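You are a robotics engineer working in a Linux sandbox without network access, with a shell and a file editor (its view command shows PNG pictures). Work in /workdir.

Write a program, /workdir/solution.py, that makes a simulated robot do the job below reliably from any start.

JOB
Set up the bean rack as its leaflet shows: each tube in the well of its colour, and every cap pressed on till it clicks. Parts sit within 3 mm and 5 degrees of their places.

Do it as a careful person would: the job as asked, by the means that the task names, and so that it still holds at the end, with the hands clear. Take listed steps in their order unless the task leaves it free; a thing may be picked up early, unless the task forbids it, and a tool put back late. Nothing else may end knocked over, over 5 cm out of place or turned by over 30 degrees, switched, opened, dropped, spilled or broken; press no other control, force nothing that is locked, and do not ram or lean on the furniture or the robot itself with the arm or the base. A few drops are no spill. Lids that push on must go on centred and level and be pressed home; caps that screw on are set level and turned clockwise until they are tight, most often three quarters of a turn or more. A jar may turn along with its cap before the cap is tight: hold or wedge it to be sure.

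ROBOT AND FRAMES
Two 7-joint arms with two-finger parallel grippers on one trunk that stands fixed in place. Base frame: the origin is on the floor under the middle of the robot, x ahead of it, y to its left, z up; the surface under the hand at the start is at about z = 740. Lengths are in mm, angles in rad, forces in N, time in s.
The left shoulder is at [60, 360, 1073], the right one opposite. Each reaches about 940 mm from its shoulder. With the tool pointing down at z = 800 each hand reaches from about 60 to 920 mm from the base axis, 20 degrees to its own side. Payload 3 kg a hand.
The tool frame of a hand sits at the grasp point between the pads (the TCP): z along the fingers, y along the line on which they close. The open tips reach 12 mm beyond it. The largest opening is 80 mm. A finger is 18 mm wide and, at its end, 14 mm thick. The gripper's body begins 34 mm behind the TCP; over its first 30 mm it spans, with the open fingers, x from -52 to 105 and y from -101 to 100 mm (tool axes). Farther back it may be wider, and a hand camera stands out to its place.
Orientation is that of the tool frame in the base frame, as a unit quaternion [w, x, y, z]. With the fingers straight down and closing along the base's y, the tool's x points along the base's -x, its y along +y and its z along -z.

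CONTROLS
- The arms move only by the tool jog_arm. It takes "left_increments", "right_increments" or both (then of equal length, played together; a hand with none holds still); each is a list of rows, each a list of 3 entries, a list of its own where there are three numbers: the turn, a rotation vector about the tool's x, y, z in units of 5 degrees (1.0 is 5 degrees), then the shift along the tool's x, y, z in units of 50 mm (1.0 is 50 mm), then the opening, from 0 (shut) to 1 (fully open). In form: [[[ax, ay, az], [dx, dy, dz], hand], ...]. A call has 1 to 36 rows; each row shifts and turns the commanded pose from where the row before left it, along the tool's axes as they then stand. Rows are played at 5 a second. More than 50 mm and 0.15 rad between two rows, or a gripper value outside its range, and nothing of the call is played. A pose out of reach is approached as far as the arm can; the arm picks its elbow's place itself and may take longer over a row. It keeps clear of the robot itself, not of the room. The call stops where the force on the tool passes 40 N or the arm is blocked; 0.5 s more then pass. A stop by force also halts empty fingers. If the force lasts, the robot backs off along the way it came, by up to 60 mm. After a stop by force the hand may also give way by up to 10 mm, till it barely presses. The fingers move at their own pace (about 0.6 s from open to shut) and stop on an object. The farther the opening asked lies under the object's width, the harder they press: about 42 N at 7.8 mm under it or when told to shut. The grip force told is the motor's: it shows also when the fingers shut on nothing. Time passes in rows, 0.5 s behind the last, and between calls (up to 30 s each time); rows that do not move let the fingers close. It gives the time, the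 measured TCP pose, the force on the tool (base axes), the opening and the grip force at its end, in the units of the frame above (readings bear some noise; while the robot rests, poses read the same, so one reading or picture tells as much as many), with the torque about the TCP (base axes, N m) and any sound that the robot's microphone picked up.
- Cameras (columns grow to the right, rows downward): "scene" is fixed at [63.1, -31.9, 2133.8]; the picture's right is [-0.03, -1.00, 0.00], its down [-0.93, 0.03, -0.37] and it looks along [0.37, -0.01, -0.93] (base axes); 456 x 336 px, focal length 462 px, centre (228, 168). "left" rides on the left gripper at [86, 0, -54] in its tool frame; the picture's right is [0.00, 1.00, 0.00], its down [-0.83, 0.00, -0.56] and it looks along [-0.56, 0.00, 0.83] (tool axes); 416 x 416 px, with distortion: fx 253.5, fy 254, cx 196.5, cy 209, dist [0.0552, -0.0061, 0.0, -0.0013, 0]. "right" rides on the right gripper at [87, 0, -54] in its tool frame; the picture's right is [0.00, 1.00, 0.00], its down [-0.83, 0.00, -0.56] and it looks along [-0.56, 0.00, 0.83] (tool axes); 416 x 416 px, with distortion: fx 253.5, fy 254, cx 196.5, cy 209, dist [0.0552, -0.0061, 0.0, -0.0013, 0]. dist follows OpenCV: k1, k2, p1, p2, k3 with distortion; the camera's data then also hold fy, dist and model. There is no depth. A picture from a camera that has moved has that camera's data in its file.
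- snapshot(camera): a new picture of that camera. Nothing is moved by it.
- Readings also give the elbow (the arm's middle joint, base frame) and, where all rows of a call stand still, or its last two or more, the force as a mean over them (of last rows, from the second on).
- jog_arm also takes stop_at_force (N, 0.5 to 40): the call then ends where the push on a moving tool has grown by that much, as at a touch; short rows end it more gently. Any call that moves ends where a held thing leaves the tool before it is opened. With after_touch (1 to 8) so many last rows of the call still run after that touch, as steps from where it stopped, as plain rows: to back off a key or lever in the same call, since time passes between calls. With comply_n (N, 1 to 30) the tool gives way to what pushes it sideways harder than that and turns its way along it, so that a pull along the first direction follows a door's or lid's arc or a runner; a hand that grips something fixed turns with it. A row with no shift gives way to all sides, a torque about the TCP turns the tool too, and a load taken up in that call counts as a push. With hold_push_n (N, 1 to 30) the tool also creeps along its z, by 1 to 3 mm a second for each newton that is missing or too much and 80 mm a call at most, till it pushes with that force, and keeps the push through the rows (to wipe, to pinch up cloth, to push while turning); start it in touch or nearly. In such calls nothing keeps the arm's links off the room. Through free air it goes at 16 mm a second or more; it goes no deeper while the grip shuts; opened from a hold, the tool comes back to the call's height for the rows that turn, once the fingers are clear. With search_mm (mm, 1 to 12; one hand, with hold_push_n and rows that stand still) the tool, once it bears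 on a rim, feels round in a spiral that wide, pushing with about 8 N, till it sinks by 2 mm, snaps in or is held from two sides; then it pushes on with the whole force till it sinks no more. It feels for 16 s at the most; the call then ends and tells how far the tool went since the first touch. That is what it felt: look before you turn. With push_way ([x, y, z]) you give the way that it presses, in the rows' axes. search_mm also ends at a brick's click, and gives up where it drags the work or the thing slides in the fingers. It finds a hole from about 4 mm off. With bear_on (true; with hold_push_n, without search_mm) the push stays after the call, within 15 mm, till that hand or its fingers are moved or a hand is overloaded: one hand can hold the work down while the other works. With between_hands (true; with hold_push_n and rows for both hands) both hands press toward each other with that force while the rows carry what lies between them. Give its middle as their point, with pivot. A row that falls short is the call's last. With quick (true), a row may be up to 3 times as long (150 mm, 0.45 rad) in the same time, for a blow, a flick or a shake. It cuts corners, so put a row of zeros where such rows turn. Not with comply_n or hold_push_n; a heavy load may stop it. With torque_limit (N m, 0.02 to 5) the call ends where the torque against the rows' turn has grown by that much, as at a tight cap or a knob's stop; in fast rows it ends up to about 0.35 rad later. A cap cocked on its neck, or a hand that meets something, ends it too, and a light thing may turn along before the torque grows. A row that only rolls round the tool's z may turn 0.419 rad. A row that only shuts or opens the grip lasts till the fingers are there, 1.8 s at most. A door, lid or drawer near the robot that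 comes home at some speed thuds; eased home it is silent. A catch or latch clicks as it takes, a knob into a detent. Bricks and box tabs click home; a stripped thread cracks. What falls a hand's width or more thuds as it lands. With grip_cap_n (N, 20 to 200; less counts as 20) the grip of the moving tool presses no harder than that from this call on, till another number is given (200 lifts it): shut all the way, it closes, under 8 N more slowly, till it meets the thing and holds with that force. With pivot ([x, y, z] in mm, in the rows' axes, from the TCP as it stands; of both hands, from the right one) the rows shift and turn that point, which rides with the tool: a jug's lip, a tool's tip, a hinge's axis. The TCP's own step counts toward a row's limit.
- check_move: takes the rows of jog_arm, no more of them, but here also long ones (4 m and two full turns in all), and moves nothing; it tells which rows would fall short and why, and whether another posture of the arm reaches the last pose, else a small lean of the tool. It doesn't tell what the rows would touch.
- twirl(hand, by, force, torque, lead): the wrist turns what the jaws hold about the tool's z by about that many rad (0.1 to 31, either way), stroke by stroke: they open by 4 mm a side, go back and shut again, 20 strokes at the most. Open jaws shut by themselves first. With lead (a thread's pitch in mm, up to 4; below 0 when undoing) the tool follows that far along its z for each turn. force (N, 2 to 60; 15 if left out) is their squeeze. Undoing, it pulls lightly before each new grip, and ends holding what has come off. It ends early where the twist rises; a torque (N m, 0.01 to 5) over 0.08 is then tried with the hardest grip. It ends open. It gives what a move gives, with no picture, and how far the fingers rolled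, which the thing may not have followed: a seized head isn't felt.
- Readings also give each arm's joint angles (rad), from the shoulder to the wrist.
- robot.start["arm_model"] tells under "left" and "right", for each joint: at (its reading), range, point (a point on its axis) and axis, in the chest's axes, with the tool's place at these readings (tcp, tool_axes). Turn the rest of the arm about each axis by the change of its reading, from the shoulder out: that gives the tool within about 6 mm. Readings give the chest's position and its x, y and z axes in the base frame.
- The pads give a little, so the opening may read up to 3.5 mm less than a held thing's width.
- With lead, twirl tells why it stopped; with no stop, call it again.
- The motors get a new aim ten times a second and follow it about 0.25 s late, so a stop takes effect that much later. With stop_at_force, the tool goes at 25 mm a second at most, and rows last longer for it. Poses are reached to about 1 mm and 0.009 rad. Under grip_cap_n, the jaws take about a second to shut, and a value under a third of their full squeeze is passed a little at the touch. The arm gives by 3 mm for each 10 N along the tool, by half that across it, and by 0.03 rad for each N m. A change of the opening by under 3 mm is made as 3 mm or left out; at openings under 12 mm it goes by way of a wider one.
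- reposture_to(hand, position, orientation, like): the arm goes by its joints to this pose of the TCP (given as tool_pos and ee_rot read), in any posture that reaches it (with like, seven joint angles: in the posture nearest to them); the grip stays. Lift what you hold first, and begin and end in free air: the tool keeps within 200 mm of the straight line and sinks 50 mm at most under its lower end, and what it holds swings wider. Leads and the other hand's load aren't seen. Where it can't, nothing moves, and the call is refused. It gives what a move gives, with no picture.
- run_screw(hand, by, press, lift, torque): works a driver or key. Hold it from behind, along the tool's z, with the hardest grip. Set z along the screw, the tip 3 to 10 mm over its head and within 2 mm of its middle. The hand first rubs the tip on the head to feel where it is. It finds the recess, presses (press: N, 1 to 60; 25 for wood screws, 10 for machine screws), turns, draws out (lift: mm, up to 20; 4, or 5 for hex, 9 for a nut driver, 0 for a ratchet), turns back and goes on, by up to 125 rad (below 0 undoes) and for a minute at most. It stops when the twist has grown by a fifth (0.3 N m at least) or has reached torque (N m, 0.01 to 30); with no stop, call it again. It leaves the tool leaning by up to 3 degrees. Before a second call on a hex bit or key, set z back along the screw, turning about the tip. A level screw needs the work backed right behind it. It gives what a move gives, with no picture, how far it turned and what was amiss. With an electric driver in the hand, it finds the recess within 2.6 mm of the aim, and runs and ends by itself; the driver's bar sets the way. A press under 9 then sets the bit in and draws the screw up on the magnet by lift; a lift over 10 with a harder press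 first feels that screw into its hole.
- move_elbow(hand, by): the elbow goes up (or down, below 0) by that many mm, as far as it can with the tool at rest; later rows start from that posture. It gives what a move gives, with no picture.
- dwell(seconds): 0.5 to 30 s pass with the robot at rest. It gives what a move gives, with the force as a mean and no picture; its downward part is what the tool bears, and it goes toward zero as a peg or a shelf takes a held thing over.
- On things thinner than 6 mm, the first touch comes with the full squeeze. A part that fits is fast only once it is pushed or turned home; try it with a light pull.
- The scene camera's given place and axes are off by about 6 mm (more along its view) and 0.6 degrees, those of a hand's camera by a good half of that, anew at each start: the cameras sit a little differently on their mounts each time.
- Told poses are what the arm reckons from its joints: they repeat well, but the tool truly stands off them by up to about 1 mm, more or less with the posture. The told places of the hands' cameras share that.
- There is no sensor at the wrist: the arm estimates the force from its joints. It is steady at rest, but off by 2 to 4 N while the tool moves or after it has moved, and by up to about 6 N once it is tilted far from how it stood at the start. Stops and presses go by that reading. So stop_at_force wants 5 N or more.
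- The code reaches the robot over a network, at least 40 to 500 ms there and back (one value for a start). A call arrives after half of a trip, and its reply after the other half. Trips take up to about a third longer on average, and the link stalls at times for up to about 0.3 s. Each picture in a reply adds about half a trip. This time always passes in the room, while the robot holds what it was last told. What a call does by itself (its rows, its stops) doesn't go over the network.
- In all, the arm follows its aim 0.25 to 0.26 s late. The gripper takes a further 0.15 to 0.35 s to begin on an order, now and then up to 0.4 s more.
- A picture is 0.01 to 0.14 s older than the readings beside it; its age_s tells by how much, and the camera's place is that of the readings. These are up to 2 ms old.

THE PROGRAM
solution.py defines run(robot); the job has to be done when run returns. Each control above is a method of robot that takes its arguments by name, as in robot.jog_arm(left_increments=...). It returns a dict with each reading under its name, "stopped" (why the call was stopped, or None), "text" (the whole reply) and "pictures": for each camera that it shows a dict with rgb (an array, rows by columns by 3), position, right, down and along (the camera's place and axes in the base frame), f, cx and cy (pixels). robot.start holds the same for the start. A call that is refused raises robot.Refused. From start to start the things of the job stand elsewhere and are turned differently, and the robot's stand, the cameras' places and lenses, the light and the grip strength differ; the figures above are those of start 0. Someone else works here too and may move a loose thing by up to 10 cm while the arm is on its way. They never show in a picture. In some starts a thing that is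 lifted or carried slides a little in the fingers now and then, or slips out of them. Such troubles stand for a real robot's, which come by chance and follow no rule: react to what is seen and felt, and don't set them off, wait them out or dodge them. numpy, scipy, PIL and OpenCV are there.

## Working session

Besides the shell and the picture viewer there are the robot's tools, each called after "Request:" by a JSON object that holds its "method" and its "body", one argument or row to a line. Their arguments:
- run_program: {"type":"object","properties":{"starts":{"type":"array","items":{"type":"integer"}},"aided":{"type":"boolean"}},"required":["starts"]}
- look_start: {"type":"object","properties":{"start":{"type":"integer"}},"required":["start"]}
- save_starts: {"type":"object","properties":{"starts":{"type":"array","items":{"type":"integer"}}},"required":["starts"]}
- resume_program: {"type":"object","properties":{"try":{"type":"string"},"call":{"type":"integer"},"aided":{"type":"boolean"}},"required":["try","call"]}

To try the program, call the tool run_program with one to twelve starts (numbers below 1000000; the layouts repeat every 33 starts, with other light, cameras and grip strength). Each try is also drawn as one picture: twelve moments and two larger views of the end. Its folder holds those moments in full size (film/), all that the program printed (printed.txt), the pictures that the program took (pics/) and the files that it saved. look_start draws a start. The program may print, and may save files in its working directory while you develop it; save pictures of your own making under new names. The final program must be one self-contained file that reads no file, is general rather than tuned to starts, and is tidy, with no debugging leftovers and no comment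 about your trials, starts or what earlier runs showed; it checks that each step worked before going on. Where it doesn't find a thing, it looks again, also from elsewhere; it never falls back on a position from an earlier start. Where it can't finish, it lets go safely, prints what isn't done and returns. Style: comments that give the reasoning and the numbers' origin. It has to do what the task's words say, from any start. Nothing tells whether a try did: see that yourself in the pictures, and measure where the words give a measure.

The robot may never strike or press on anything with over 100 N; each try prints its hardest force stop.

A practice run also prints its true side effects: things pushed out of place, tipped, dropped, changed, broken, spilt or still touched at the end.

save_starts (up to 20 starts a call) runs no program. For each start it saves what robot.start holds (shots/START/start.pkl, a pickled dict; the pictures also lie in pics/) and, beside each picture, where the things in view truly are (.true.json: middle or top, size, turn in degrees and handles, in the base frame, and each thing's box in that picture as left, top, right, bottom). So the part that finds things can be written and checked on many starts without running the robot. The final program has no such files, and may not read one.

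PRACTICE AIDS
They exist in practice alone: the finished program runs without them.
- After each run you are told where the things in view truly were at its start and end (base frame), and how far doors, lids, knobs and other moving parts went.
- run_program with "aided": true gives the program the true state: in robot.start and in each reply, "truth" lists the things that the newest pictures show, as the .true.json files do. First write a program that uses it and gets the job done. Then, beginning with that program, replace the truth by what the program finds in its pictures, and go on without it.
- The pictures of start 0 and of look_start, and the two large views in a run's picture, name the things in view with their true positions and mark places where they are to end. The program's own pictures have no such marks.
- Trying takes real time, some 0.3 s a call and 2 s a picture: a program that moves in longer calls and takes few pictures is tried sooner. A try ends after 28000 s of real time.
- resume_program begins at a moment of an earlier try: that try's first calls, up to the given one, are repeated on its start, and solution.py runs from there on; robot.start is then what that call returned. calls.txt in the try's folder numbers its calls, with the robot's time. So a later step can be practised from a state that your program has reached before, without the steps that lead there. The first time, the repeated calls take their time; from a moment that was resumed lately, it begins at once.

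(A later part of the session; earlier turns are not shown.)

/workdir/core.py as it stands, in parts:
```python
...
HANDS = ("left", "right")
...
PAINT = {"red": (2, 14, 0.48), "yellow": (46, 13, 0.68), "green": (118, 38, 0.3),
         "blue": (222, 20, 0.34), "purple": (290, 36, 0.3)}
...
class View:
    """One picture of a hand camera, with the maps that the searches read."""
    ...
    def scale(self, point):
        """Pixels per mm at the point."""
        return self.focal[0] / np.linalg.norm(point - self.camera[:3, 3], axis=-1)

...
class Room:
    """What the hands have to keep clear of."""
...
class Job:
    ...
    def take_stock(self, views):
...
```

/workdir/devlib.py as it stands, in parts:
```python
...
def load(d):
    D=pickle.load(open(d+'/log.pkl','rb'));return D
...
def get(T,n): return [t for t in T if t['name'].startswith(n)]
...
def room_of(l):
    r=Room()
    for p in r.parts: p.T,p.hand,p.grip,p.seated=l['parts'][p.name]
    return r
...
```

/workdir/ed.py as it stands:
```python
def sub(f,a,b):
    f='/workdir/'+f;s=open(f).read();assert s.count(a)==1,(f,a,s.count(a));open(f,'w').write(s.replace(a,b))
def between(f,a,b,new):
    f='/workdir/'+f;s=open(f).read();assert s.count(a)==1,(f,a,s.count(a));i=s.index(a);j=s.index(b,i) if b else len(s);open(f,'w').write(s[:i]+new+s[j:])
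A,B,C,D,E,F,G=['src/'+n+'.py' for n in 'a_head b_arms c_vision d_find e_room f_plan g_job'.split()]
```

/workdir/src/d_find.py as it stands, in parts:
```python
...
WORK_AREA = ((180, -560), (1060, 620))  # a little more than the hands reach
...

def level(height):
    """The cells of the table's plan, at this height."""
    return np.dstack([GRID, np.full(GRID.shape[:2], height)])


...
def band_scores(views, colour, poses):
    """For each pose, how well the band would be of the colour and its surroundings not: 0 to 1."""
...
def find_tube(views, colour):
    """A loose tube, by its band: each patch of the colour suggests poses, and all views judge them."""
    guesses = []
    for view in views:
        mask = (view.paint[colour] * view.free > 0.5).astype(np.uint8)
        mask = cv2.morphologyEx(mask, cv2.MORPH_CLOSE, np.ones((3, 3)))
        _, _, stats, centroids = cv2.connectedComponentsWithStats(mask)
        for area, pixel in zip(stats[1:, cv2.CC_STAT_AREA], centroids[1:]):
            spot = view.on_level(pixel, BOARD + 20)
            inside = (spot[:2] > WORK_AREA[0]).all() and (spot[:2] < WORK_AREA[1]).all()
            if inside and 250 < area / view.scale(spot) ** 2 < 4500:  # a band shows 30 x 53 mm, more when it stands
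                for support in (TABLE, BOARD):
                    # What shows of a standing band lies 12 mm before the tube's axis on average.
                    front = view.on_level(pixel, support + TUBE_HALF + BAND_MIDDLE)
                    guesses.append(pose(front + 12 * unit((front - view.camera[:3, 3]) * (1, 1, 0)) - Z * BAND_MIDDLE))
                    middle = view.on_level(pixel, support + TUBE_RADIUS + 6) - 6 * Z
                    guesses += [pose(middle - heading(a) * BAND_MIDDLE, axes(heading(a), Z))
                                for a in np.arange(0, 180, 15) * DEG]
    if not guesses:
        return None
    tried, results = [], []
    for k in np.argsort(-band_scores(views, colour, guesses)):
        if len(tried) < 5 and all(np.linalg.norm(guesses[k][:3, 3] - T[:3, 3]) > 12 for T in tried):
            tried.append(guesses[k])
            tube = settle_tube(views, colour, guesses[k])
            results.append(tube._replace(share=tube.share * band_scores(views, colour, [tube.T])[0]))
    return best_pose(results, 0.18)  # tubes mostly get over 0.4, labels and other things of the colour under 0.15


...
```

```bash
cd /workdir; cat src/g_job.py
```

```text
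# ---------------------------------------------------------------- the job

# Where the left hand looks from, as (x, y, z, yaw, tilt); the right hand mirrors it. All lie over the tallest things
# and before the leaflet. The second tour is for when something was not found: it shows the table's corners aslant.
TOURS = (((420, 230, 1080, 0, 10), (690, 260, 1040, 0, 10), (680, 280, 1020, -90, 0), (560, 120, 1020, -160, 0),
          (500, 110, 990, -70, 25), (560, 20, 990, 0, 0), (640, 160, 1020, 55, 0)),
         ((330, 80, 1050, -30, 15), (480, 330, 1060, 20, 20), (720, 330, 1050, 30, 15), (690, 100, 1050, -60, 20),
          (520, 300, 1040, -120, 20), (580, 340, 1020, -170, 15), (400, -60, 1020, -90, 10)))

# How far a fit may stray from what is expected, as three shifts and three turns: for a loose part and for one on the
# rack in base axes, and for one in the fingers in tool axes.
RESTING = (30, 30, 0.7, 0.15 * DEG, 0.15 * DEG, 0.5)
LEANING = (30, 30, 0.7, DEG, DEG, 0.5)
SEATED = (0.8, 0.8, 10, 0.7 * DEG, 0.7 * DEG, 0.5 * DEG)
ASKEW = (6, 6, 10, 15 * DEG, 15 * DEG, 5 * DEG)
GRIPPED = (0.8, 1.5, 0.8, 0.3 * DEG, 0.5 * DEG, 0.3 * DEG)
SLID = (15, 1.5, 15, 0.4 * DEG, 20 * DEG, 0.4 * DEG)

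REACHES = (16, 12, 8, 5, 3, 2, 1.5)  # how far to either side edges are sought, round by round
FEW_POINTS = 15  # with fewer of its points in sight, a fit tells nothing

TOUCH = 7.0  # N; the force reading wanders by up to 4 N
STIFFNESS = 3.6  # N/mm; the arm gives by about 3 mm for each 10 N along the tool
MOST_FAILURES = 9  # for one part
MOST_SURVEYS = 4  # in a row, if they fail or find no base or no board
MOST_STEPS = 60  # five for each of the twelve parts


class Job:
    def __init__(self, robot):
        self.robot, self.arms, self.room = robot, Arms(robot), Room()
        self.planner = Planner(self.arms, self.room)
        self.mounts, self.calibrated = {hand: np.eye(4) for hand in HANDS}, False
        self.parked_joints = {}

    # ---- moving

    def has_hold(self, hand, width):
        return -5 < self.arms.gap(hand) - width < 3  # the pads give by up to 3.5 mm

    def check_hold(self, hand):
        part = self.room.held_by(hand)
        if part and not self.has_hold(hand, part.span(part.grip)):
            part.hand = part.T = None
            raise Trouble(f"the {part.name} has left the fingers")

    def carry(self, hand, path):
        try:
            self.arms.travel(hand, path)
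        finally:
            self.check_hold(hand)

    def go(self, hand, goal):
        """Goes there by a clear way. Tells whether there was one."""
        part, state = self.room.held_by(hand), self.planner.state(hand)
        opening = self.arms.gap(hand) // 4 * 4 + 8 if part else 80
        route, _ = self.planner.route(hand, state, goal, opening, self.room.solids(), part, part and part.grip)
        if route:
            self.arms.opening[hand] = 0 if part else 80
            self.carry(hand, route)
        return bool(route)

    def park(self, hand):
        """Takes the hand out of the other's way, and back to its usual posture if the elbow has wandered."""
        arms = self.arms
        here = arms.aim[hand]
        if distance(here, PARK[hand]) > 5 and not self.go(hand, PARK[hand]):  # then the joints must find their own way
            self.carry(hand, segment(here, shifted(here, Z * max(0, 1000 - here[2, 3])), 30))
        usual = self.parked_joints.setdefault(hand, arms.joints(hand))
        if distance(arms.aim[hand], PARK[hand]) > 5 or np.abs(arms.joints(hand) - usual).max() > 0.5:
            arms.reposture(hand, PARK[hand], usual)
            self.check_hold(hand)

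    def untwist(self):
        """An upper arm that has turned far, bit by bit or to offer a part, would go on to turn right over."""
        for hand in HANDS:
            if abs(self.arms.joints(hand)[2]) > 1:
                self.park(hand)

    # ---- looking

    def look(self, hand):
        reply = self.arms.note(self.robot.snapshot(camera=hand))
        return View(reply["pictures"][hand], hand, self.arms.pose(hand), self.arms.gap(hand), self.mounts)

    def hide_around(self, view, T, but=()):
        """Takes what is held, and the parts that stand between the camera and the pose T, out of the picture."""
        eye = view.camera[:3, 3]
        for part in self.room.parts:
            if part.hand:
                part.T = self.arms.pose(part.hand) @ part.grip
            if part.T is not None and part not in but and part is not self.room.base and (
                    part.hand or np.linalg.norm(part.T[:3, 3] - eye) < np.linalg.norm(T[:3, 3] - eye) - 10):
                view.hide(part.skin(part.T))
        return view

    def tour(self, hand, stations):
        self.park(OTHER[hand])
        self.untwist()
        views = []
        for station in stations:
            with suppress(Trouble):  # a picture less does no harm
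                if self.go(hand, station):
                    views.append(self.look(hand))
        part = self.room.held_by(hand)
        for view in views if part else ():
            view.hide(part.skin(view.tool @ part.grip))
        return views

    def rack_views(self):
        """Two close pictures of the rack from its side, low enough to show the bands under the caps."""
        base = self.room.base.T
        away = base[:3, 1] * np.sign(base[0, 1])
        stations = [tool_pose(apply(base, (x, 0, 175)) - 45 * away, np.arctan2(away[1], away[0])) for x in (-65, 65)]
        hand = min(HANDS, key=lambda h: (bool(self.room.held_by(h)), distance(self.arms.aim[h], base)))
        return self.tour(hand, stations)

    def survey(self):
        """Finds everything anew."""
        room, views = self.room, []
        for part in [part for part in room.parts if part.hand]:
            with suppress(Trouble):  # it would hide much, and might fall on the way, which the base must not
                (self.let_go if part is room.base else self.leave)(part)
        for stations in TOURS:
            for hand in HANDS:
                s = SIDE[hand]
                views += self.tour(hand, [tool_pose((x, s * y, z), s * yaw * DEG, tilt * DEG)
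                                          for x, y, z, yaw, tilt in stations])
            self.take_stock(views)
            found = room.leaflet is not None and all(part.hand or part.T is not None for part in room.parts)
            if found and all(part.failures < 2 for part in self.undone()):  # else something may be mistaken for a part
                break
        if room.board is None or room.base.T is None:
            raise Trouble("the board or the base was not found")

    def take_stock(self, views):
        room, base, bar = self.room, self.room.base, self.room.bar
        last_seen = base.T
        for part in room.standing():
            part.T = part.T if part.seated else None
        if not base.hand:
            base.T = find_base(views, rack_outline if bar.seated else base_outline, last_seen if base.seated else None)
        if base.T is None:
            base.seated = bar.seated
            return
        if base.seated and not bar.seated and distance(base.T, last_seen) > 20:
            base.seated = False
        if base.seated:
            self.check_seats()
        if not self.calibrated:  # roughly, to find the bar by
            base.T, = calibrate(views, [(base_outline, base.T, FREE)], self.mounts)
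        if not (bar.hand or bar.seated) and bar.T is None:
            bar.T = find_bar(views, base.T)
        if not self.calibrated and bar.T is not None:
            base.T, bar.T = calibrate(views, [(base_outline, base.T, FREE), (bar_outline, bar.T, FREE)], self.mounts)
            self.calibrated = True
        board = find_board(views)
        if board is None:
            return
        leaflet = find_leaflet(views, board)
        room.board, room.leaflet = board, room.leaflet if leaflet is None else leaflet
        room.wood = wood_plan(views, TABLE)
        for tube in room.tubes:
            if tube.T is None:
                tube.T = find_tube(views, tube.colour)
        for part in room.standing():
            if not part.seated and part is not base:
                part.settle()
        missing = [cap for cap in room.caps if cap.T is None]
        for cap, T in zip(missing, find_caps(views, room, len(missing))):
            cap.T = T

    def check_seats(self):
        """Sees which parts are in the rack. A seated bar and a cap that has clicked cannot come off by themselves."""
        room, views = self.room, self.rack_views()
        for part in room.parts[1:]:
            if part.hand or not room.under(part).seated:
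                continue
            seat = room.seat_of(part)
            if part.seated and part in room.tubes:
                # Without its band no edge of that colour is found at all.
                band = part.fit(views, seat, SEATED, outline=tube_outline(part.colour, in_rack=True))
                part.seated = band.share > 0.15 or band.points < FEW_POINTS
                part.T = seat if part.seated else None
            elif part.seated and (part is room.bar or part.clicked):
                part.T = seat
            else:
                self.see_on_rack(part, views)

    def see_on_rack(self, part, views):
        """Sees whether the part is at its seat, and whether it is down there or stuck higher or askew."""
        seat, outline = self.room.seat_of(part), part.seated_outline
        if isinstance(part, Tube) and stands_on_its_foil(views, part.colour, seat):
            part.T, part.seated, part.turned = seat @ REVERSED, False, True
            return
        results = [part.fit(views, shifted(seat, Z * rise), SEATED, outline=outline) for rise in (-4, 0, 5, 10)]
        T = best_pose([result for result in results if result.points > FEW_POINTS], part.seated_share)
        if T is None and part not in self.room.tubes:
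            T = best_pose([part.fit(views, shifted(seat, Z * rise), ASKEW) for rise in (4, 12)], 0.75)
        part.seated = T is not None and part.displacement(shifted(T, Z * max(0, seat[2, 3] - T[2, 3])), seat) < 4
        if T is not None and T[2, 3] > seat[2, 3] - 6.5:  # lower down, a bare tube's end passes for a cap
            part.T = T
        else:
            part.T, part.seated = None, False

    def look_again(self, part, view):
        """Fits a loose part in a close picture."""
        if isinstance(part, Tube) and self.room.bar.seated and distance(part.T, self.room.seat_of(part)) < 10:
            return  # the rack hides much of it, but holds it in place
        flat = np.abs(part.T[2, :3]).max() > np.cos(2 * DEG) or isinstance(part, Tube)
        self.hide_around(view, part.T, but=[part])
        # A wide search finds a part that has moved a little, but may take a near edge for a faint one beyond it.
        slack = RESTING if flat else LEANING
        T, share, points = best_match(part.fit([view], part.T, slack, REACHES[first:]) for first in (4, 2, 0))
        if share < 0.45 or points < FEW_POINTS:
            raise Trouble(f"the {part.name} is not where it was")
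        if isinstance(part, Cap) and hollowness([view], T) > 0:
            T = part.fit([view], T @ REVERSED, slack, REACHES[4:]).T
        part.T = T

    def see_grip(self, part, view):
        """Sees how the part sits in the fingers. It counts as slid only if that matches the picture clearly better."""
        def merit(result):  # the share alone would favour poses that show few edges
            return (result.share - 0.3) * result.points

        tool = self.arms.pose(part.hand)
        best = unslid = part.fit([view], tool @ part.grip, GRIPPED, REACHES[4:], tool, outline=part.held_outline)
        for angle, along, across in itertools.product((0, -10, 10, -20, 20), (0, 6, 12, 18, -6), (0, -7, 7)):
            start = tool @ pose((across, 0, along), turn(Y * angle * DEG)) @ part.grip
            slid = part.fit([view], start, SLID, REACHES[3:], tool, outline=part.held_outline)
            clearly_better = merit(slid) > max(merit(best), 1.12 * merit(unslid) + 3)
            if clearly_better and slid.share > part.slid_share and slid.points > 25:
                best = slid
            if best.share > 0.85 and best.points > 0.85 * unslid.points:
                break
        if best.share > part.held_share:
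            part.grip = inverse(tool) @ best.T

    def see_seat(self, part, view):
        """Sees where exactly the part has to go, with the camera that has just seen the part."""
        room = self.room
        if isinstance(part, Cap):
            under, outline, slack = part.tube, part.tube.seated_outline, (4, 4, 1, DEG, DEG, DEG)
        else:
            under, slack = room.base, (4, 4, 1, 0.1 * DEG, 0.1 * DEG, DEG)
            outline = rack_outline if room.bar.seated else base_outline
            for tube in [tube for tube in room.tubes if tube.seated]:
                view.hide(tube.skin(tube.T))
        self.hide_around(view, room.seat_of(part), but=[under, room.bar] if room.bar.seated else [under])
        T, share, points = under.fit([view], under.T, slack, REACHES[3:], outline=outline)
        if points < FEW_POINTS:
            return  # hidden, so the last sight of it has to do; lowering feels whether that was right
        if share < (0.25 if isinstance(part, Cap) else 0.3):  # a dark band in the hand's shadow shows no edges
            raise Trouble(f"the seat of the {part.name} is not where it was")
        under.T = T

    # ---- handling

    def move_in(self, hand, tool):
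        """Moves the fingers in along their own line, feeling for the last 45 mm. Tells whether they got there."""
        arms, near = self.arms, tool @ pose(-Z * 45)
        stop = arms.line(hand, near, 15) or arms.line(hand, tool, 5, stop_at_force=TOUCH)
        return not stop or distance(arms.pose(hand), tool) < 3

    def close_on(self, part, hand, tool):
        """Moves the open fingers in, shuts them, and sees that they have the part. Returns the grip."""
        arms, back = self.arms, self.arms.aim[hand]
        arrived = self.move_in(hand, tool)
        if arrived and part is self.room.base:  # get all of the block that there is
            arms.line(hand, shifted(tool, -Z * 6), 1, stop_at_force=TOUCH)
            arms.line(hand, shifted(arms.aim[hand], Z * 1.0))
        if arrived:
            opening = arms.opening[hand]
            arms.grip(hand, 0)
            if self.has_hold(hand, part.span(inverse(tool) @ part.T)):
                return part.squared(inverse(arms.pose(hand)) @ part.T)
            arms.grip(hand, opening)
        arms.line(hand, back, 15)
        raise Trouble(f"the fingers missed the {part.name}")

    def approach(self, part, move):
        """Goes to where the move's last stretch begins, and looks. Returns the tool's goal, if the move still holds."""
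        hand, relative = move.hand, inverse(part.T) @ move.tool
        self.park(OTHER[hand])
        self.arms.opening[hand] = move.opening
        self.carry(hand, move.route)
< truncated lines 289-310 >
...T, T) < within]
        return sorted(near, key=lambda p: distance(p.T, T))

    def put_aside(self, parts, away_from=None):
        """Moves the first of the parts that can be taken. Returns it, or None."""
        part = next((p for p in parts if self.planner.pick(p, None, enough=1)), None)
        if part:
            self.take(part, None)
            self.leave(part, away_from)
        return part

    def make_room(self, part):
        """Puts aside one of the loose parts that keep the hand from this one, or else pushes them apart."""
        near = self.neighbours(part.T, 260, part)
        if self.planner.pick(part, None, near, enough=1):
            blocking = list(near)
            for other in sorted(near[::-1], key=lambda p: p.is_round):  # spare the long ones first, then the far ones
                if self.planner.pick(part, None, [p for p in blocking if p is not other], enough=1):
                    blocking.remove(other)
            if self.put_aside(blocking, part.T):
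                return
        if self.shove(part):
            return
        for other in near:  # these may be in the way of a push
            close = other.is_round and not is_clear(bare(other.skin(other.T)), [np.eye(4)], part.solids(), 60)
            if close and (self.put_aside([other], part.T) or self.shove(other)):
                return
        part.failures += 2
        raise Trouble(f"the {part.name} is out of reach")

    def shove(self, part):
        """Pushes a part to where it can be taken. Tells whether there was a way."""
        arms, move = self.arms, self.planner.shove(part)
        tool = move and self.approach(part, move)
        if tool is not None:
            hand, way = move.hand, unit(move.stroke)
            if self.move_in(hand, tool):  # the fingers now stand about 3 mm short of the part
                arms.line(hand, shifted(tool, move.stroke + 3 * way), 5, stop_at_force=part.weight + TOUCH)
                part.T = shifted(part.T, arms.pose(hand)[:3, 3] - tool[:3, 3] - 3 * way)
                arms.line(hand, shifted(arms.aim[hand], -2 * way))
            self.carry(hand, segment(arms.aim[hand], backed(arms.aim[hand]), 15))
            self.look_again(part, self.look(hand))
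        return move is not None

    def see_offer(self, part, taker):
        """Sees the part in the giver's fingers with the taker's camera, and which end of a tube comes first."""
        arms, giver, view = self.arms, part.hand, self.look(taker)
        for box in hand_boxes(arms.gap(giver))[:4]:
            view.hide(apply(arms.pose(giver), corners(box)))
        self.see_grip(part, view)
        if isinstance(part, Tube) and not part.turned and not shows_foil(view, arms.pose(giver) @ part.grip):
            part.grip, part.turned = part.grip @ TUBE_REVERSED, True  # just once, as foil may mirror something dark
        part.T = arms.pose(giver) @ part.grip

    def hand_over(self, part, places):
        """Turns the part the right way up by passing it to the other hand. Tells whether there was a way."""
        arms, giver, taker = self.arms, part.hand, OTHER[part.hand]
        for _ in range(3):
            self.park(taker)
            moves = filter(None, (self.planner.handover(part, places, meeting) for meeting in MEETINGS))
            move = next(moves, None)
            if move is None:
                break
            planned = part.grip
            self.carry(giver, move.route[0])
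            self.see_grip(part, self.look(giver))
            if part.displacement(planned, part.grip) > 6:
                continue
            grasp = inverse(arms.aim[giver] @ planned) @ move.tool
            arms.opening[taker] = move.opening
            self.carry(taker, move.route[1])
            self.see_offer(part, taker)
            if part.displacement(planned, part.grip) < 9:
                part.grip, part.hand = self.close_on(part, taker, part.T @ grasp), taker
                arms.grip(giver, part.width + SPARES[0])
                self.carry(giver, segment(arms.aim[giver], backed(arms.aim[giver]), 20))
                self.check_hold(taker)
                self.park(giver)
                return True
        return False

    def line_up(self, part, places, most_lean=SEATING_LEAN):
        """Carries the part over one of the places, and looks. Returns that place, the opening and the picture."""
        hand = part.hand
        self.park(OTHER[hand])
        for _ in range(3):
            move = self.planner.put(part, places, hand, self.planner.state(hand), part.grip, most_lean)
            if move is None:
                return None
            place = move.tool @ part.grip
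            self.carry(hand, move.route)
            self.see_grip(part, view := self.look(hand))
            if part.displacement(place, move.tool @ part.grip) < 8:
                return place, move.opening, view
        raise Trouble(f"the {part.name} keeps sliding in the fingers")

    def lower(self, part, place, entry):
        """Lowers the part till it stands, feeling for the way in where it catches. Tells whether it got down."""
        arms, hand, tool = self.arms, part.hand, place @ inverse(part.grip)
        start = shifted(tool, Z * (entry + 7))
        self.carry(hand, segment(arms.aim[hand], shifted(start, Z * 13), 15))
        self.carry(hand, segment(arms.aim[hand], start, 4))
        for searches_left in (2, 1, 0):
            bottom = shifted(start, Z * (tool[2, 3] - 6 - start[2, 3]))
            arms.play(hand, [start] + segment(start, bottom, 2), stop_at_force=TOUCH)
            self.check_hold(hand)
            if arms.pose(hand)[2, 3] - tool[2, 3] < (4.5 if entry else 8):
                return True
            if entry and searches_left:  # else just go on: under a heavy load, the force reading can fake a touch
                arms.play(hand, [arms.aim[hand]] * 3, hold_push_n=8, search_mm=4.5, push_way=(-tool[2, :3]).tolist())
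            start = arms.aim[hand]
        self.carry(hand, segment(arms.aim[hand], shifted(arms.aim[hand], Z * (entry + 20)), 8))
        return False

    def press(self, hand):
        """Presses down harder and harder till the cap clicks. Only the last step passes the arm's stop at 40 N."""
        arms = self.arms
        for force in (12, 19, 26, 32, 37, 50):
            deeper = np.clip((force - arms.force(hand)[2]) / STIFFNESS, 0.5, 4)
            if arms.clicked or arms.play(hand, [shifted(arms.aim[hand], -Z * deeper)] * 2):
                break
        arms.play(hand, [shifted(arms.pose(hand), Z * 0.5)])

    def release(self, part, opening):
        arms, hand = self.arms, part.hand
        part.T, part.hand = arms.pose(hand) @ part.grip, None
        arms.grip(hand, opening)
        self.carry(hand, segment(arms.aim[hand], shifted(arms.aim[hand], Z * 75), 15))
        return self.look(hand)

    def leave(self, part, away_from=None):
        """Puts a held part down on a free place."""
        def over_a_place():
            now = self.arms.aim[part.hand] @ part.grip
            return self.line_up(part, self.planner.spare_places(part, now[:3, :3], away_from), MOST_LEAN)

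        found = over_a_place()
        if found is None and part is not self.room.base:  # the wrist may be wound up
            self.park(part.hand)
            found = over_a_place()
        if not (found and self.lower(part, found[0], 0)):
            raise Trouble(f"there is no place to leave the {part.name}")
        place, opening, _ = found
        at_rest = pose(place[:3, 3], part.resting(place[:3, :3]))
        view = self.release(part, opening)
        part.T = shifted(at_rest, Z * (part.skin(place)[:, 2].min() - part.skin(at_rest)[:, 2].min()))
        self.look_again(part, view)

    def clear_way(self):
        """Puts aside what lies on the base's site, and the standing tubes on its way there.

        The base is heavy and the fingers get little of it, so it has to travel low: if it slips, it then lands upright.
        """
        tried = []
        while site := next((site for site in self.planner.sites() if not set(site.on_it) & set(tried)), None):
            self.room.reserved = self.planner.way_to(site.T)
            blocking = [part for part in site.blocking if part not in tried]
            if not blocking:
                return
            moved = self.put_aside(blocking)
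            tried += [moved] if moved else blocking

    def set_base(self):
        """Sets the base flat on its site."""
        def places():
            return [(site.cost, site.T) for site in self.planner.sites() if not site.on_it]

        base = self.room.base
        if not base.hand:
            self.clear_way()
            if not places():
                raise Trouble("there is no place for the base")
            self.take(base, places()[:4])
        found = self.line_up(base, places(), MOST_LEAN)
        if not (found and self.lower(base, found[0], 0)):
            raise Trouble("the base could not be set down")
        view = self.release(base, found[1])
        base.T, base.seated = found[0], True
        self.look_again(base, view)

    def look_past_bar(self, hand):
        """A picture of the base from one side, as the bar in the fingers hides it."""
        over = self.arms.aim[hand]
        aside = 95 * over[:3, 1] * np.sign(over[0, 1])
        if not (self.go(hand, shifted(over, aside)) or self.go(hand, shifted(over, -aside))):
            raise Trouble("there is no view of the base")
        view = self.look(hand)
        self.go(hand, over)
        return view

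    def install(self, part):
        """Brings the bar, a tube or a cap to its seat."""
        room = self.room

        def places():
            return [(0, room.seat_of(part) @ spin) for spin in part.spins()]

        if not part.hand:
            self.take(part, places())
        for _ in range(4):
            found = self.line_up(part, places())
            if found is None:
                if part.is_round and self.hand_over(part, places()):
                    continue
                part.failures += 1
                self.leave(part)  # where it has room, it can be taken in a better way
                if part.failures > 2:  # or else something stands too near the rack
                    self.put_aside(self.neighbours(room.seat_of(part), 160, part), room.base.T)
                return
            (place, opening, view), hand = found, part.hand
            spin = inverse(room.seat_of(part)) @ place
            self.see_seat(part, self.look_past_bar(hand) if part is room.bar else view)
            self.arms.clicked = False
            if self.lower(part, room.seat_of(part) @ spin, part.entry):
                if isinstance(part, Cap):
                    self.press(hand)
                view = self.release(part, opening)
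                self.see_on_rack(part, [self.hide_around(view, part.T, but=[part, room.bar, room.under(part)])])
                if isinstance(part, Cap) and self.arms.clicked:  # that tells more than a picture can
                    part.T, part.seated, part.clicked = room.seat_of(part), True, True
                if not part.seated:
                    raise Trouble(f"the {part.name} does not seem to sit right")
                return
        self.leave(part)
        raise Trouble(f"the {part.name} does not go in")

    def press_again(self, cap):
        """Presses a cap that has not clicked with the shut fingertips."""
        arms = self.arms
        hand = min(HANDS, key=lambda h: distance(arms.aim[h], cap.T))
        self.park(OTHER[hand])
        tips = tool_pose(apply(cap.T, Z * (CAP_HALF + 12)), -SIDE[hand] * 60 * DEG)
        if not self.go(hand, shifted(tips, Z * 30)):
            raise Trouble(f"the {cap.name} is out of reach")
        arms.grip(hand, 0)
        arms.clicked = False
        arms.line(hand, shifted(tips, -Z * 6), 3, stop_at_force=TOUCH)
        self.press(hand)
        self.carry(hand, segment(arms.aim[hand], shifted(tips, Z * 60), 15))
        cap.clicked = arms.clicked
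        if not cap.clicked:
            cap.failures += MOST_FAILURES

    # ---- the order of things

    def undone(self):
        return [p for p in self.room.parts if not p.seated or isinstance(p, Cap) and not p.clicked]

    def next_part(self):
        """The leaflet's next part that has something to sit on. One that has failed too often waits for the others."""
        room = self.room
        ready = [part for part in self.undone()
                 if part.failures < 1.5 * MOST_FAILURES and (part is room.base or room.under(part).seated)]
        return min(ready, key=lambda part: part.failures >= MOST_FAILURES, default=None)

    def step(self, part):
        for held in [p for p in self.room.parts if p.hand and p is not part]:
            self.leave(held)
        if part.T is None and not part.hand:
            part.failures += 2
            raise Trouble(f"the {part.name} was not found")
        if part is self.room.base:
            self.set_base()
        elif part.seated:
            self.press_again(part)
        else:
            self.install(part)

    def do(self):
        doubts, part = 1, self.room.base  # doubts: how many checks have failed since everything was last found
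        for _ in range(MOST_STEPS):
            try:
                if doubts:
                    self.survey()
                doubts, part = 0, self.next_part()
                if part:
                    self.step(part)
                    continue
                if self.room.base.seated:
                    self.check_seats()
                if self.next_part() is None:
                    return
                doubts = 1
            except Exception as trouble:  # whatever it was, the way on begins with a new look at everything
                print("Trouble:", trouble)
                doubts += 1
                if doubts > MOST_SURVEYS:
                    return
                if part:
                    part.failures += 1

    def let_go(self, part):
        """Leaves a part on a free place or, failing that, lowers it gently onto whatever lies below."""
        with suppress(Exception):
            self.leave(part)
        if part.hand:
            here = self.arms.aim[part.hand]
            self.arms.line(part.hand, shifted(here, Z * (TABLE - here[2, 3])), 5, stop_at_force=TOUCH)
            self.release(part, part.span(part.grip) + SPARES[0])

    def finish(self):
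        for hand in HANDS:
            try:
                if part := self.room.held_by(hand):
                    self.let_go(part)
                self.park(hand)
            except (Trouble, self.robot.Refused) as trouble:
                print(f"The {hand} hand is not parked:", trouble)
        undone = [part.name for part in self.undone()]
        print("Not done: " + ", ".join(undone) if undone else "The rack is set up, and all five caps have clicked.")


def run(robot):
    job = Job(robot)
    job.do()
    job.finish()
```

```bash
cd /workdir; cat > e_fix3.py <<'EOF'
from ed import *
sub(D,'''def level(height):''','''def in_work_area(point):
    return (point[:2] > WORK_AREA[0]).all() and (point[:2] < WORK_AREA[1]).all()


def level(height):''')
sub(D,'''            inside = (spot[:2] > WORK_AREA[0]).all() and (spot[:2] < WORK_AREA[1]).all()
            if inside and 250 < area / view.scale(spot) ** 2 < 4500:  # a band shows 30 x 53 mm, more when it stands
''','''            # A band shows 30 x 53 mm, more when it stands.
            if in_work_area(spot) and 250 < area / view.scale(spot) ** 2 < 4500:
''')
sub(D,'''            results.append(tube._replace(share=tube.share * band_scores(views, colour, [tube.T])[0]))
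''','''            if in_work_area(tube.T[:3, 3]):
                results.append(tube._replace(share=tube.share * band_scores(views, colour, [tube.T])[0]))
''')
EOF
python3 e_fix3.py; cat build.sh; head -5 capeval.py; python3 - <<'EOF'
import pickle,numpy as np
for tag in('n3','n3g'):
    R=pickle.load(open(f'/workdir/te_{tag}.pkl','rb'))
    print(tag,len(R))
    t=[max([c for c in r['cand'] if c[0]<12],key=lambda c:c[1],default=None) for r in R]
    t=[c for c in t if c]
    if t: print(' true points pct',np.percentile([c[2] for c in t],(0,1,5,25,50)).round(), 'xy range',np.min([c[3] for c in t],0),np.max([c[3] for c in t],0))
    f=[(round(c[1],2),c[2],c[3],r['c'],r['n']) for r in R for c in r['cand'] if c[0]>=40 and c[1]>0.13]
    print(' false',sorted(f,reverse=True)[:15])
EOF
```

```text
#!/bin/bash
# usage: build.sh [dev files...]
cd /workdir; cat src/*.py "$@" > solution.py; python3 -c "import ast;ast.parse(open('solution.py').read())"
from devlib import *
import multiprocessing as mp,os
cv2.setNumThreads(1)
def setup(n,gains=(1,1)):
    s=pickle.load(open(f'capset/{n:03}.pkl','rb'));vs=[]
n3 241
 true points pct [135. 136. 181. 341. 462.] xy range [ 279. -299.  753.] [885. 463. 804.]
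 false [(np.float64(0.41), 50, [452.0, -576.0, 754.0], 'blue', 195), (np.float64(0.24), 71, [461.0, -531.0, 769.0], 'blue', 195), (np.float64(0.17), 327, [594.0, -273.0, 752.0], 'red', 42), (np.float64(0.17), 326, [593.0, -274.0, 751.0], 'red', 150), (np.float64(0.16), 322, [641.0, -272.0, 762.0], 'red', 159), (np.float64(0.16), 322, [641.0, -272.0, 762.0], 'red', 156), (np.float64(0.15), 413, [526.0, -359.0, 745.0], 'red', 210), (np.float64(0.15), 374, [751.0, 191.0, 750.0], 'yellow', 42), (np.float64(0.15), 364, [733.0, 221.0, 749.0], 'yellow', 195), (np.float64(0.15), 330, [738.0, 239.0, 761.0], 'red', 42), (np.float64(0.15), 271, [595.0, -374.0, 752.0], 'red', 114), (np.float64(0.15), 271, [586.0, -372.0, 755.0], 'red', 174), (np.float64(0.14), 541, [587.0, 79.0, 768.0], 'yellow', 222), (np.float64(0.14), 372, [740.0, 199.0, 766.0], 'yellow', 42), (np.float64(0.14), 354, [725.0, -46.0, 762.0], 'yellow', 60)]
n3g 156
 false [(np.float64(0.42), 75, [552.0, -589.0, 753.0], 'blue', 205), (np.float64(0.41), 50, [452.0, -576.0, 754.0], 'blue', 195), (np.float64(0.24), 71, [461.0, -531.0, 769.0], 'blue', 195), (np.float64(0.18), 437, [675.0, 148.0, 749.0], 'yellow', 200), (np.float64(0.18), 430, [675.0, 148.0, 749.0], 'yellow', 200), (np.float64(0.18), 323, [596.0, -272.0, 756.0], 'red', 150), (np.float64(0.17), 326, [593.0, -274.0, 751.0], 'red', 150), (np.float64(0.17), 311, [724.0, -46.0, 762.0], 'yellow', 60), (np.float64(0.16), 414, [526.0, -359.0, 744.0], 'red', 210), (np.float64(0.16), 328, [362.0, -43.0, 751.0], 'yellow', 100), (np.float64(0.16), 323, [641.0, -272.0, 762.0], 'red', 155), (np.float64(0.16), 310, [640.0, -270.0, 761.0], 'red', 205), (np.float64(0.15), 439, [665.0, 140.0, 762.0], 'yellow', 200), (np.float64(0.15), 437, [665.0, 139.0, 762.0], 'yellow',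 200), (np.float64(0.15), 413, [526.0, -359.0, 745.0], 'red', 210)]
```

```bash
cd /workdir; cat > e_fix3.py <<'EOF'
from ed import *
sub(D,'''def in_work_area(point):
    return (point[:2] > WORK_AREA[0]).all() and (point[:2] < WORK_AREA[1]).all()


def level(height):''','''def level(height):''')
sub(D,'''            # A band shows 30 x 53 mm, more when it stands.
            if in_work_area(spot) and 250 < area / view.scale(spot) ** 2 < 4500:
''','''            inside = (spot[:2] > WORK_AREA[0]).all() and (spot[:2] < WORK_AREA[1]).all()
            if inside and 250 < area / view.scale(spot) ** 2 < 4500:  # a band shows 30 x 53 mm, more when it stands
''')
sub(D,'''            if in_work_area(tube.T[:3, 3]):
''','''            if tube.points > 100:  # what just one or two pictures show may be any thing of that colour
''')
EOF
python3 e_fix3.py; sed -n 236,248p src/d_find.py; awk 'length>120{print FILENAME": "FNR}' src/*.py; cat stock.py | head -40; grep -n "core" devlib.py | head
```

```text
                    guesses.append(pose(front + 12 * unit((front - view.camera[:3, 3]) * (1, 1, 0)) - Z * BAND_MIDDLE))
                    middle = view.on_level(pixel, support + TUBE_RADIUS + 6) - 6 * Z
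                    guesses += [pose(middle - heading(a) * BAND_MIDDLE, axes(heading(a), Z))
                                for a in np.arange(0, 180, 15) * DEG]
    if not guesses:
        return None
    tried, results = [], []
    for k in np.argsort(-band_scores(views, colour, guesses)):
        if len(tried) < 5 and all(np.linalg.norm(guesses[k][:3, 3] - T[:3, 3]) > 12 for T in tried):
            tried.append(guesses[k])
            tube = settle_tube(views, colour, guesses[k])
            if tube.points > 100:  # what just one or two pictures show may be any thing of that colour
                results.append(tube._replace(share=tube.share * band_scores(views, colour, [tube.T])[0]))
from capeval import *
def one(a):
    n,g=a;s=pickle.load(open(f'capset/{n:03}.pkl','rb'));job=Job.__new__(Job);job.room=r=Room();job.mounts={h:np.eye(4) for h in HANDS};job.calibrated=False;vs=[]
    for l in s['views']:
        p=dict(l['picture']);rgb=cv2.imdecode(p['rgb'],1).astype(np.float32);p['rgb']=np.clip(rgb*g[HANDS.index(l['hand'])],0,255).astype(np.uint8)
        vs.append(View(p,l['hand'],l['tool'],l['gap'],job.mounts))
    job.take_stock(vs);ref=room_of(s);out=[]
    if r.board is None: out.append('no board')
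    elif s.get('board') is not None and distance(r.board,s['board'])>6: out.append(f"board {distance(r.board,s['board']):.0f}")
    if r.leaflet is None: out.append('no leaflet')
    elif s.get('leaflet') is not None and distance(r.leaflet,s['leaflet'])>25: out.append(f"leaflet {distance(r.leaflet,s['leaflet']):.0f}")
    for p,q in zip(r.parts[:7],ref.parts):
        if p.T is None: out.append('no '+p.name)
        elif q.T is not None and (distance(p.T,q.T)>4 or p.T[:3,2]@q.T[:3,2]<.95): out.append(f'{p.name} {distance(p.T,q.T):.0f} {p.T[:3,2]@q.T[:3,2]:.1f}')
    for t in loose(s):
        c=min([c.T for c in r.caps if c.T is not None],key=lambda T:np.linalg.norm(T[:3,3]-t['centre']),default=np.eye(4));d=np.linalg.norm(c[:3,3]-t['centre'])
        tilt=np.degrees(np.arccos(np.clip(c[2,2],-1,1)))
        if d>12: out.append('cap miss')
        elif d>4.5 or abs(tilt-t['tilt'])>20: out.append(f"cap off {d:.0f} {tilt:.0f}/{t['tilt']}")
    dm=max(np.linalg.norm((job.mounts[h]-s['mounts'][h])[:3,3]) for h in HANDS)
    if dm>1.5: out.append(f'mount {dm:.1f}')
    return n,s['d'][5:],g,out
if __name__=='__main__':
    seen={}
    for n in range(237):
        s=pickle.load(open(f'capset/{n:03}.pkl','rb'))
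        if s['k']==0 and s['d'][5:8] not in('024','025'): seen[int(s['d'].split('start')[1])%33]=n
    ns=sorted(seen.values());G=[tuple(map(float,a.split(','))) for a in sys.argv[1:]]
    with mp.Pool(2) as P:
        R=P.map(one,[(n,G[k%len(G)]) for k,n in enumerate(ns)],chunksize=1)
    print(len(R),'layouts');[print(*x) for x in R if x[3]]
3:open('/workdir/core.py','w').write(src)
4:from core import *
5:import core
```

```bash
cd /workdir; export OMP_NUM_THREADS=1; timeout 570 python3 stock.py 1,1
```

```text
33 layouts
221 026_start141 (1.0, 1.0) ['mount 2.0']
```

```bash
cd /workdir; python3 - <<'EOF'
import pickle,numpy as np
for tag in('n2','n2s'):
    R=pickle.load(open(f'/workdir/te_{tag}.pkl','rb'))
    t=[(max([c for c in r['cand'] if c[0]<12],key=lambda c:c[1],default=None),r) for r in R]
    t=[(c,r) for c,r in t if c]
    print(tag,len(R),' true points pct',np.percentile([c[2] for c,r in t],(0,1,5,25,50)).round(), 'under 100:',[(c[2],c[3],r['n']) for c,r in t if c[2]<=100][:12])
EOF
```

```text
n2 367  true points pct [135. 136. 219. 348. 454.] under 100: []
n2s 267  true points pct [ 87.  92. 114. 135. 153.] under 100: [(89, [636.0, 209.0, 802.0], 48), (87, [636.0, 209.0, 802.0], 49), (97, [674.0, 117.0, 804.0], 60), (88, [628.0, 205.0, 801.0], 62), (96, [461.0, 113.0, 787.0], 137), (96, [461.0, 113.0, 787.0], 139), (96, [464.0, 118.0, 787.0], 223)]
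```

```bash
cd /workdir; export OMP_NUM_THREADS=1; sed -i 's/if tube.points > 100:/if tube.points > 80:/' src/d_find.py; cat devlib.py | head -8; cat > t70.py <<'EOF'
from capeval import *
import stock
def go(n):
    s=pickle.load(open(f'capset/{n:03}.pkl','rb'));job=Job.__new__(Job);job.room=r=Room();job.mounts={h:np.eye(4) for h in HANDS};job.calibrated=False;vs=[]
    for l in s['views']:
        p=dict(l['picture']);p['rgb']=cv2.imdecode(p['rgb'],1)
        vs.append(View(p,l['hand'],l['tool'],l['gap'],job.mounts))
    job.take_stock(vs);ref=room_of(s)
    for h in HANDS: print(h,job.mounts[h][:3,3].round(2),s['mounts'][h][:3,3].round(2))
    for p,q in zip(r.parts[:7],ref.parts): print(p.name,p.T[:3,3].round(1),q.T[:3,3].round(1))
    return s
s=go(221)
print([ (t.get('name'),t['centre']) for t in s.get('truth',[])][:14] if 'truth' in s else s.keys())
core.PAINT['purple']=(282,28,0.3);print('old purple');go(221)
EOF
python3 t70.py
```

```text
import sys,glob,pickle,json,re,time
src=''.join(open(f).read() for f in sorted(glob.glob('/workdir/src/*.py')))
open('/workdir/core.py','w').write(src)
from core import *
import core
np.set_printoptions(suppress=True,precision=1,linewidth=200)
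from truth import truth as _truth
def truth(s):
left [ -2.4   3.3 -11.7] [ -2.4   3.6 -11.8]
right [ 6.8 -1.8  5.5] [ 5.5 -0.7  6.4]
base [704.   49.6 774.5] [704.   49.6 774.7]
guide bar [564.5  49.7 773.7] [564.5  49.6 773.8]
red tube [591.2 401.3 755. ] [591.3 401.5 755. ]
yellow tube [834.8 280.7 755. ] [834.7 280.6 755. ]
green tube [519.5 268.2 803.5] [519.5 268.1 803.5]
blue tube [699.1 285.3 803.5] [699.6 285.6 803.5]
purple tube [627.4 203.6 803.5] [627.3 203.5 803.5]
dict_keys(['d', 'k', 'views', 'mounts', 'parts', 'caps', 'board', 'leaflet'])
old purple
left [ -2.4   3.5 -11.7] [ -2.4   3.6 -11.8]
right [ 5.8 -1.4  6.3] [ 5.5 -0.7  6.4]
base [704.   49.6 774.6] [704.   49.6 774.7]
guide bar [564.5  49.6 773.7] [564.5  49.6 773.8]
red tube [591.3 401.4 755. ] [591.3 401.5 755. ]
yellow tube [834.6 280.6 755. ] [834.7 280.6 755. ]
green tube [519.5 268.2 803.5] [519.5 268.1 803.5]
blue tube [699.2 285.4 803.5] [699.6 285.6 803.5]
purple tube [627.5 203.6 803.5] [627.3 203.5 803.5]
```

```bash
cd /workdir; awk 'length>120{print FILENAME": "FNR}' src/*.py; ./build.sh; cp solution.py bak/final_e.py; rm -rf bak/src_final_e; cp -r src bak/src_final_e; diff bak/final_d.py solution.py; grep -n "open(\|pickle\|truth\|imwrite" solution.py
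```

```text
166c166
<          "blue": (222, 20, 0.34), "purple": (282, 28, 0.3)}
---
>          "blue": (222, 20, 0.34), "purple": (290, 36, 0.3)}
724c724
<     """The base, by its row of coloured labels. The bands of tubes in it make a row too, which lies to one side."""
---
>     """The base, by its row of coloured labels or, as tubes in it hide these, by the row of their bands."""
727,728c727,729
<     for support in (BOARD, TABLE):
<         height = support + BASE_HEIGHT - WELL_DEPTH
---
>     marks = [(0, LABEL_Y, -WELL_DEPTH)] + [(0, 0, BAR_SEAT[2, 3] + 14)] * (outline is rack_outline)  # 28 mm show
>     for support, mark in itertools.product((BOARD, TABLE), marks):
>         height = support + BASE_HEIGHT + mark[2]
730,733c731,735
<         rows += best_rows(maps, height)[:1]
<     for aside, (score, row) in itertools.product((0, 14, -14, 28, -28, 42, -42, 56, -56, 70, -70), rows):
<         if score > 0.3 and (aside == 0 or best_pose(results, 0.5) is None):
<             results.append(fit(views, outline, row @ pose((0, aside - LABEL_Y, WELL_DEPTH)), slack, reaches))
---
>         rows += [row @ inverse(pose(mark)) for score, row in best_rows(maps, height)[:1] if score > 0.3]
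>     # Where labels and bands blur into one row, that lies to one side.
>     for aside, row in itertools.product((0, 14, -14, 28, -28, 42, -42, 56, -56, 70, -70), rows):
>         if aside == 0 or best_pose(results, 0.5) is None:
>             results.append(fit(views, outline, row @ pose(Y * aside), slack, reaches))
859c861,862
<             results.append(tube._replace(share=tube.share * band_scores(views, colour, [tube.T])[0]))
---
>             if tube.points > 80:  # what just one or two pictures show may be any thing of that colour
>                 results.append(tube._replace(share=tube.share * band_scores(views, colour, [tube.T])[0]))
```

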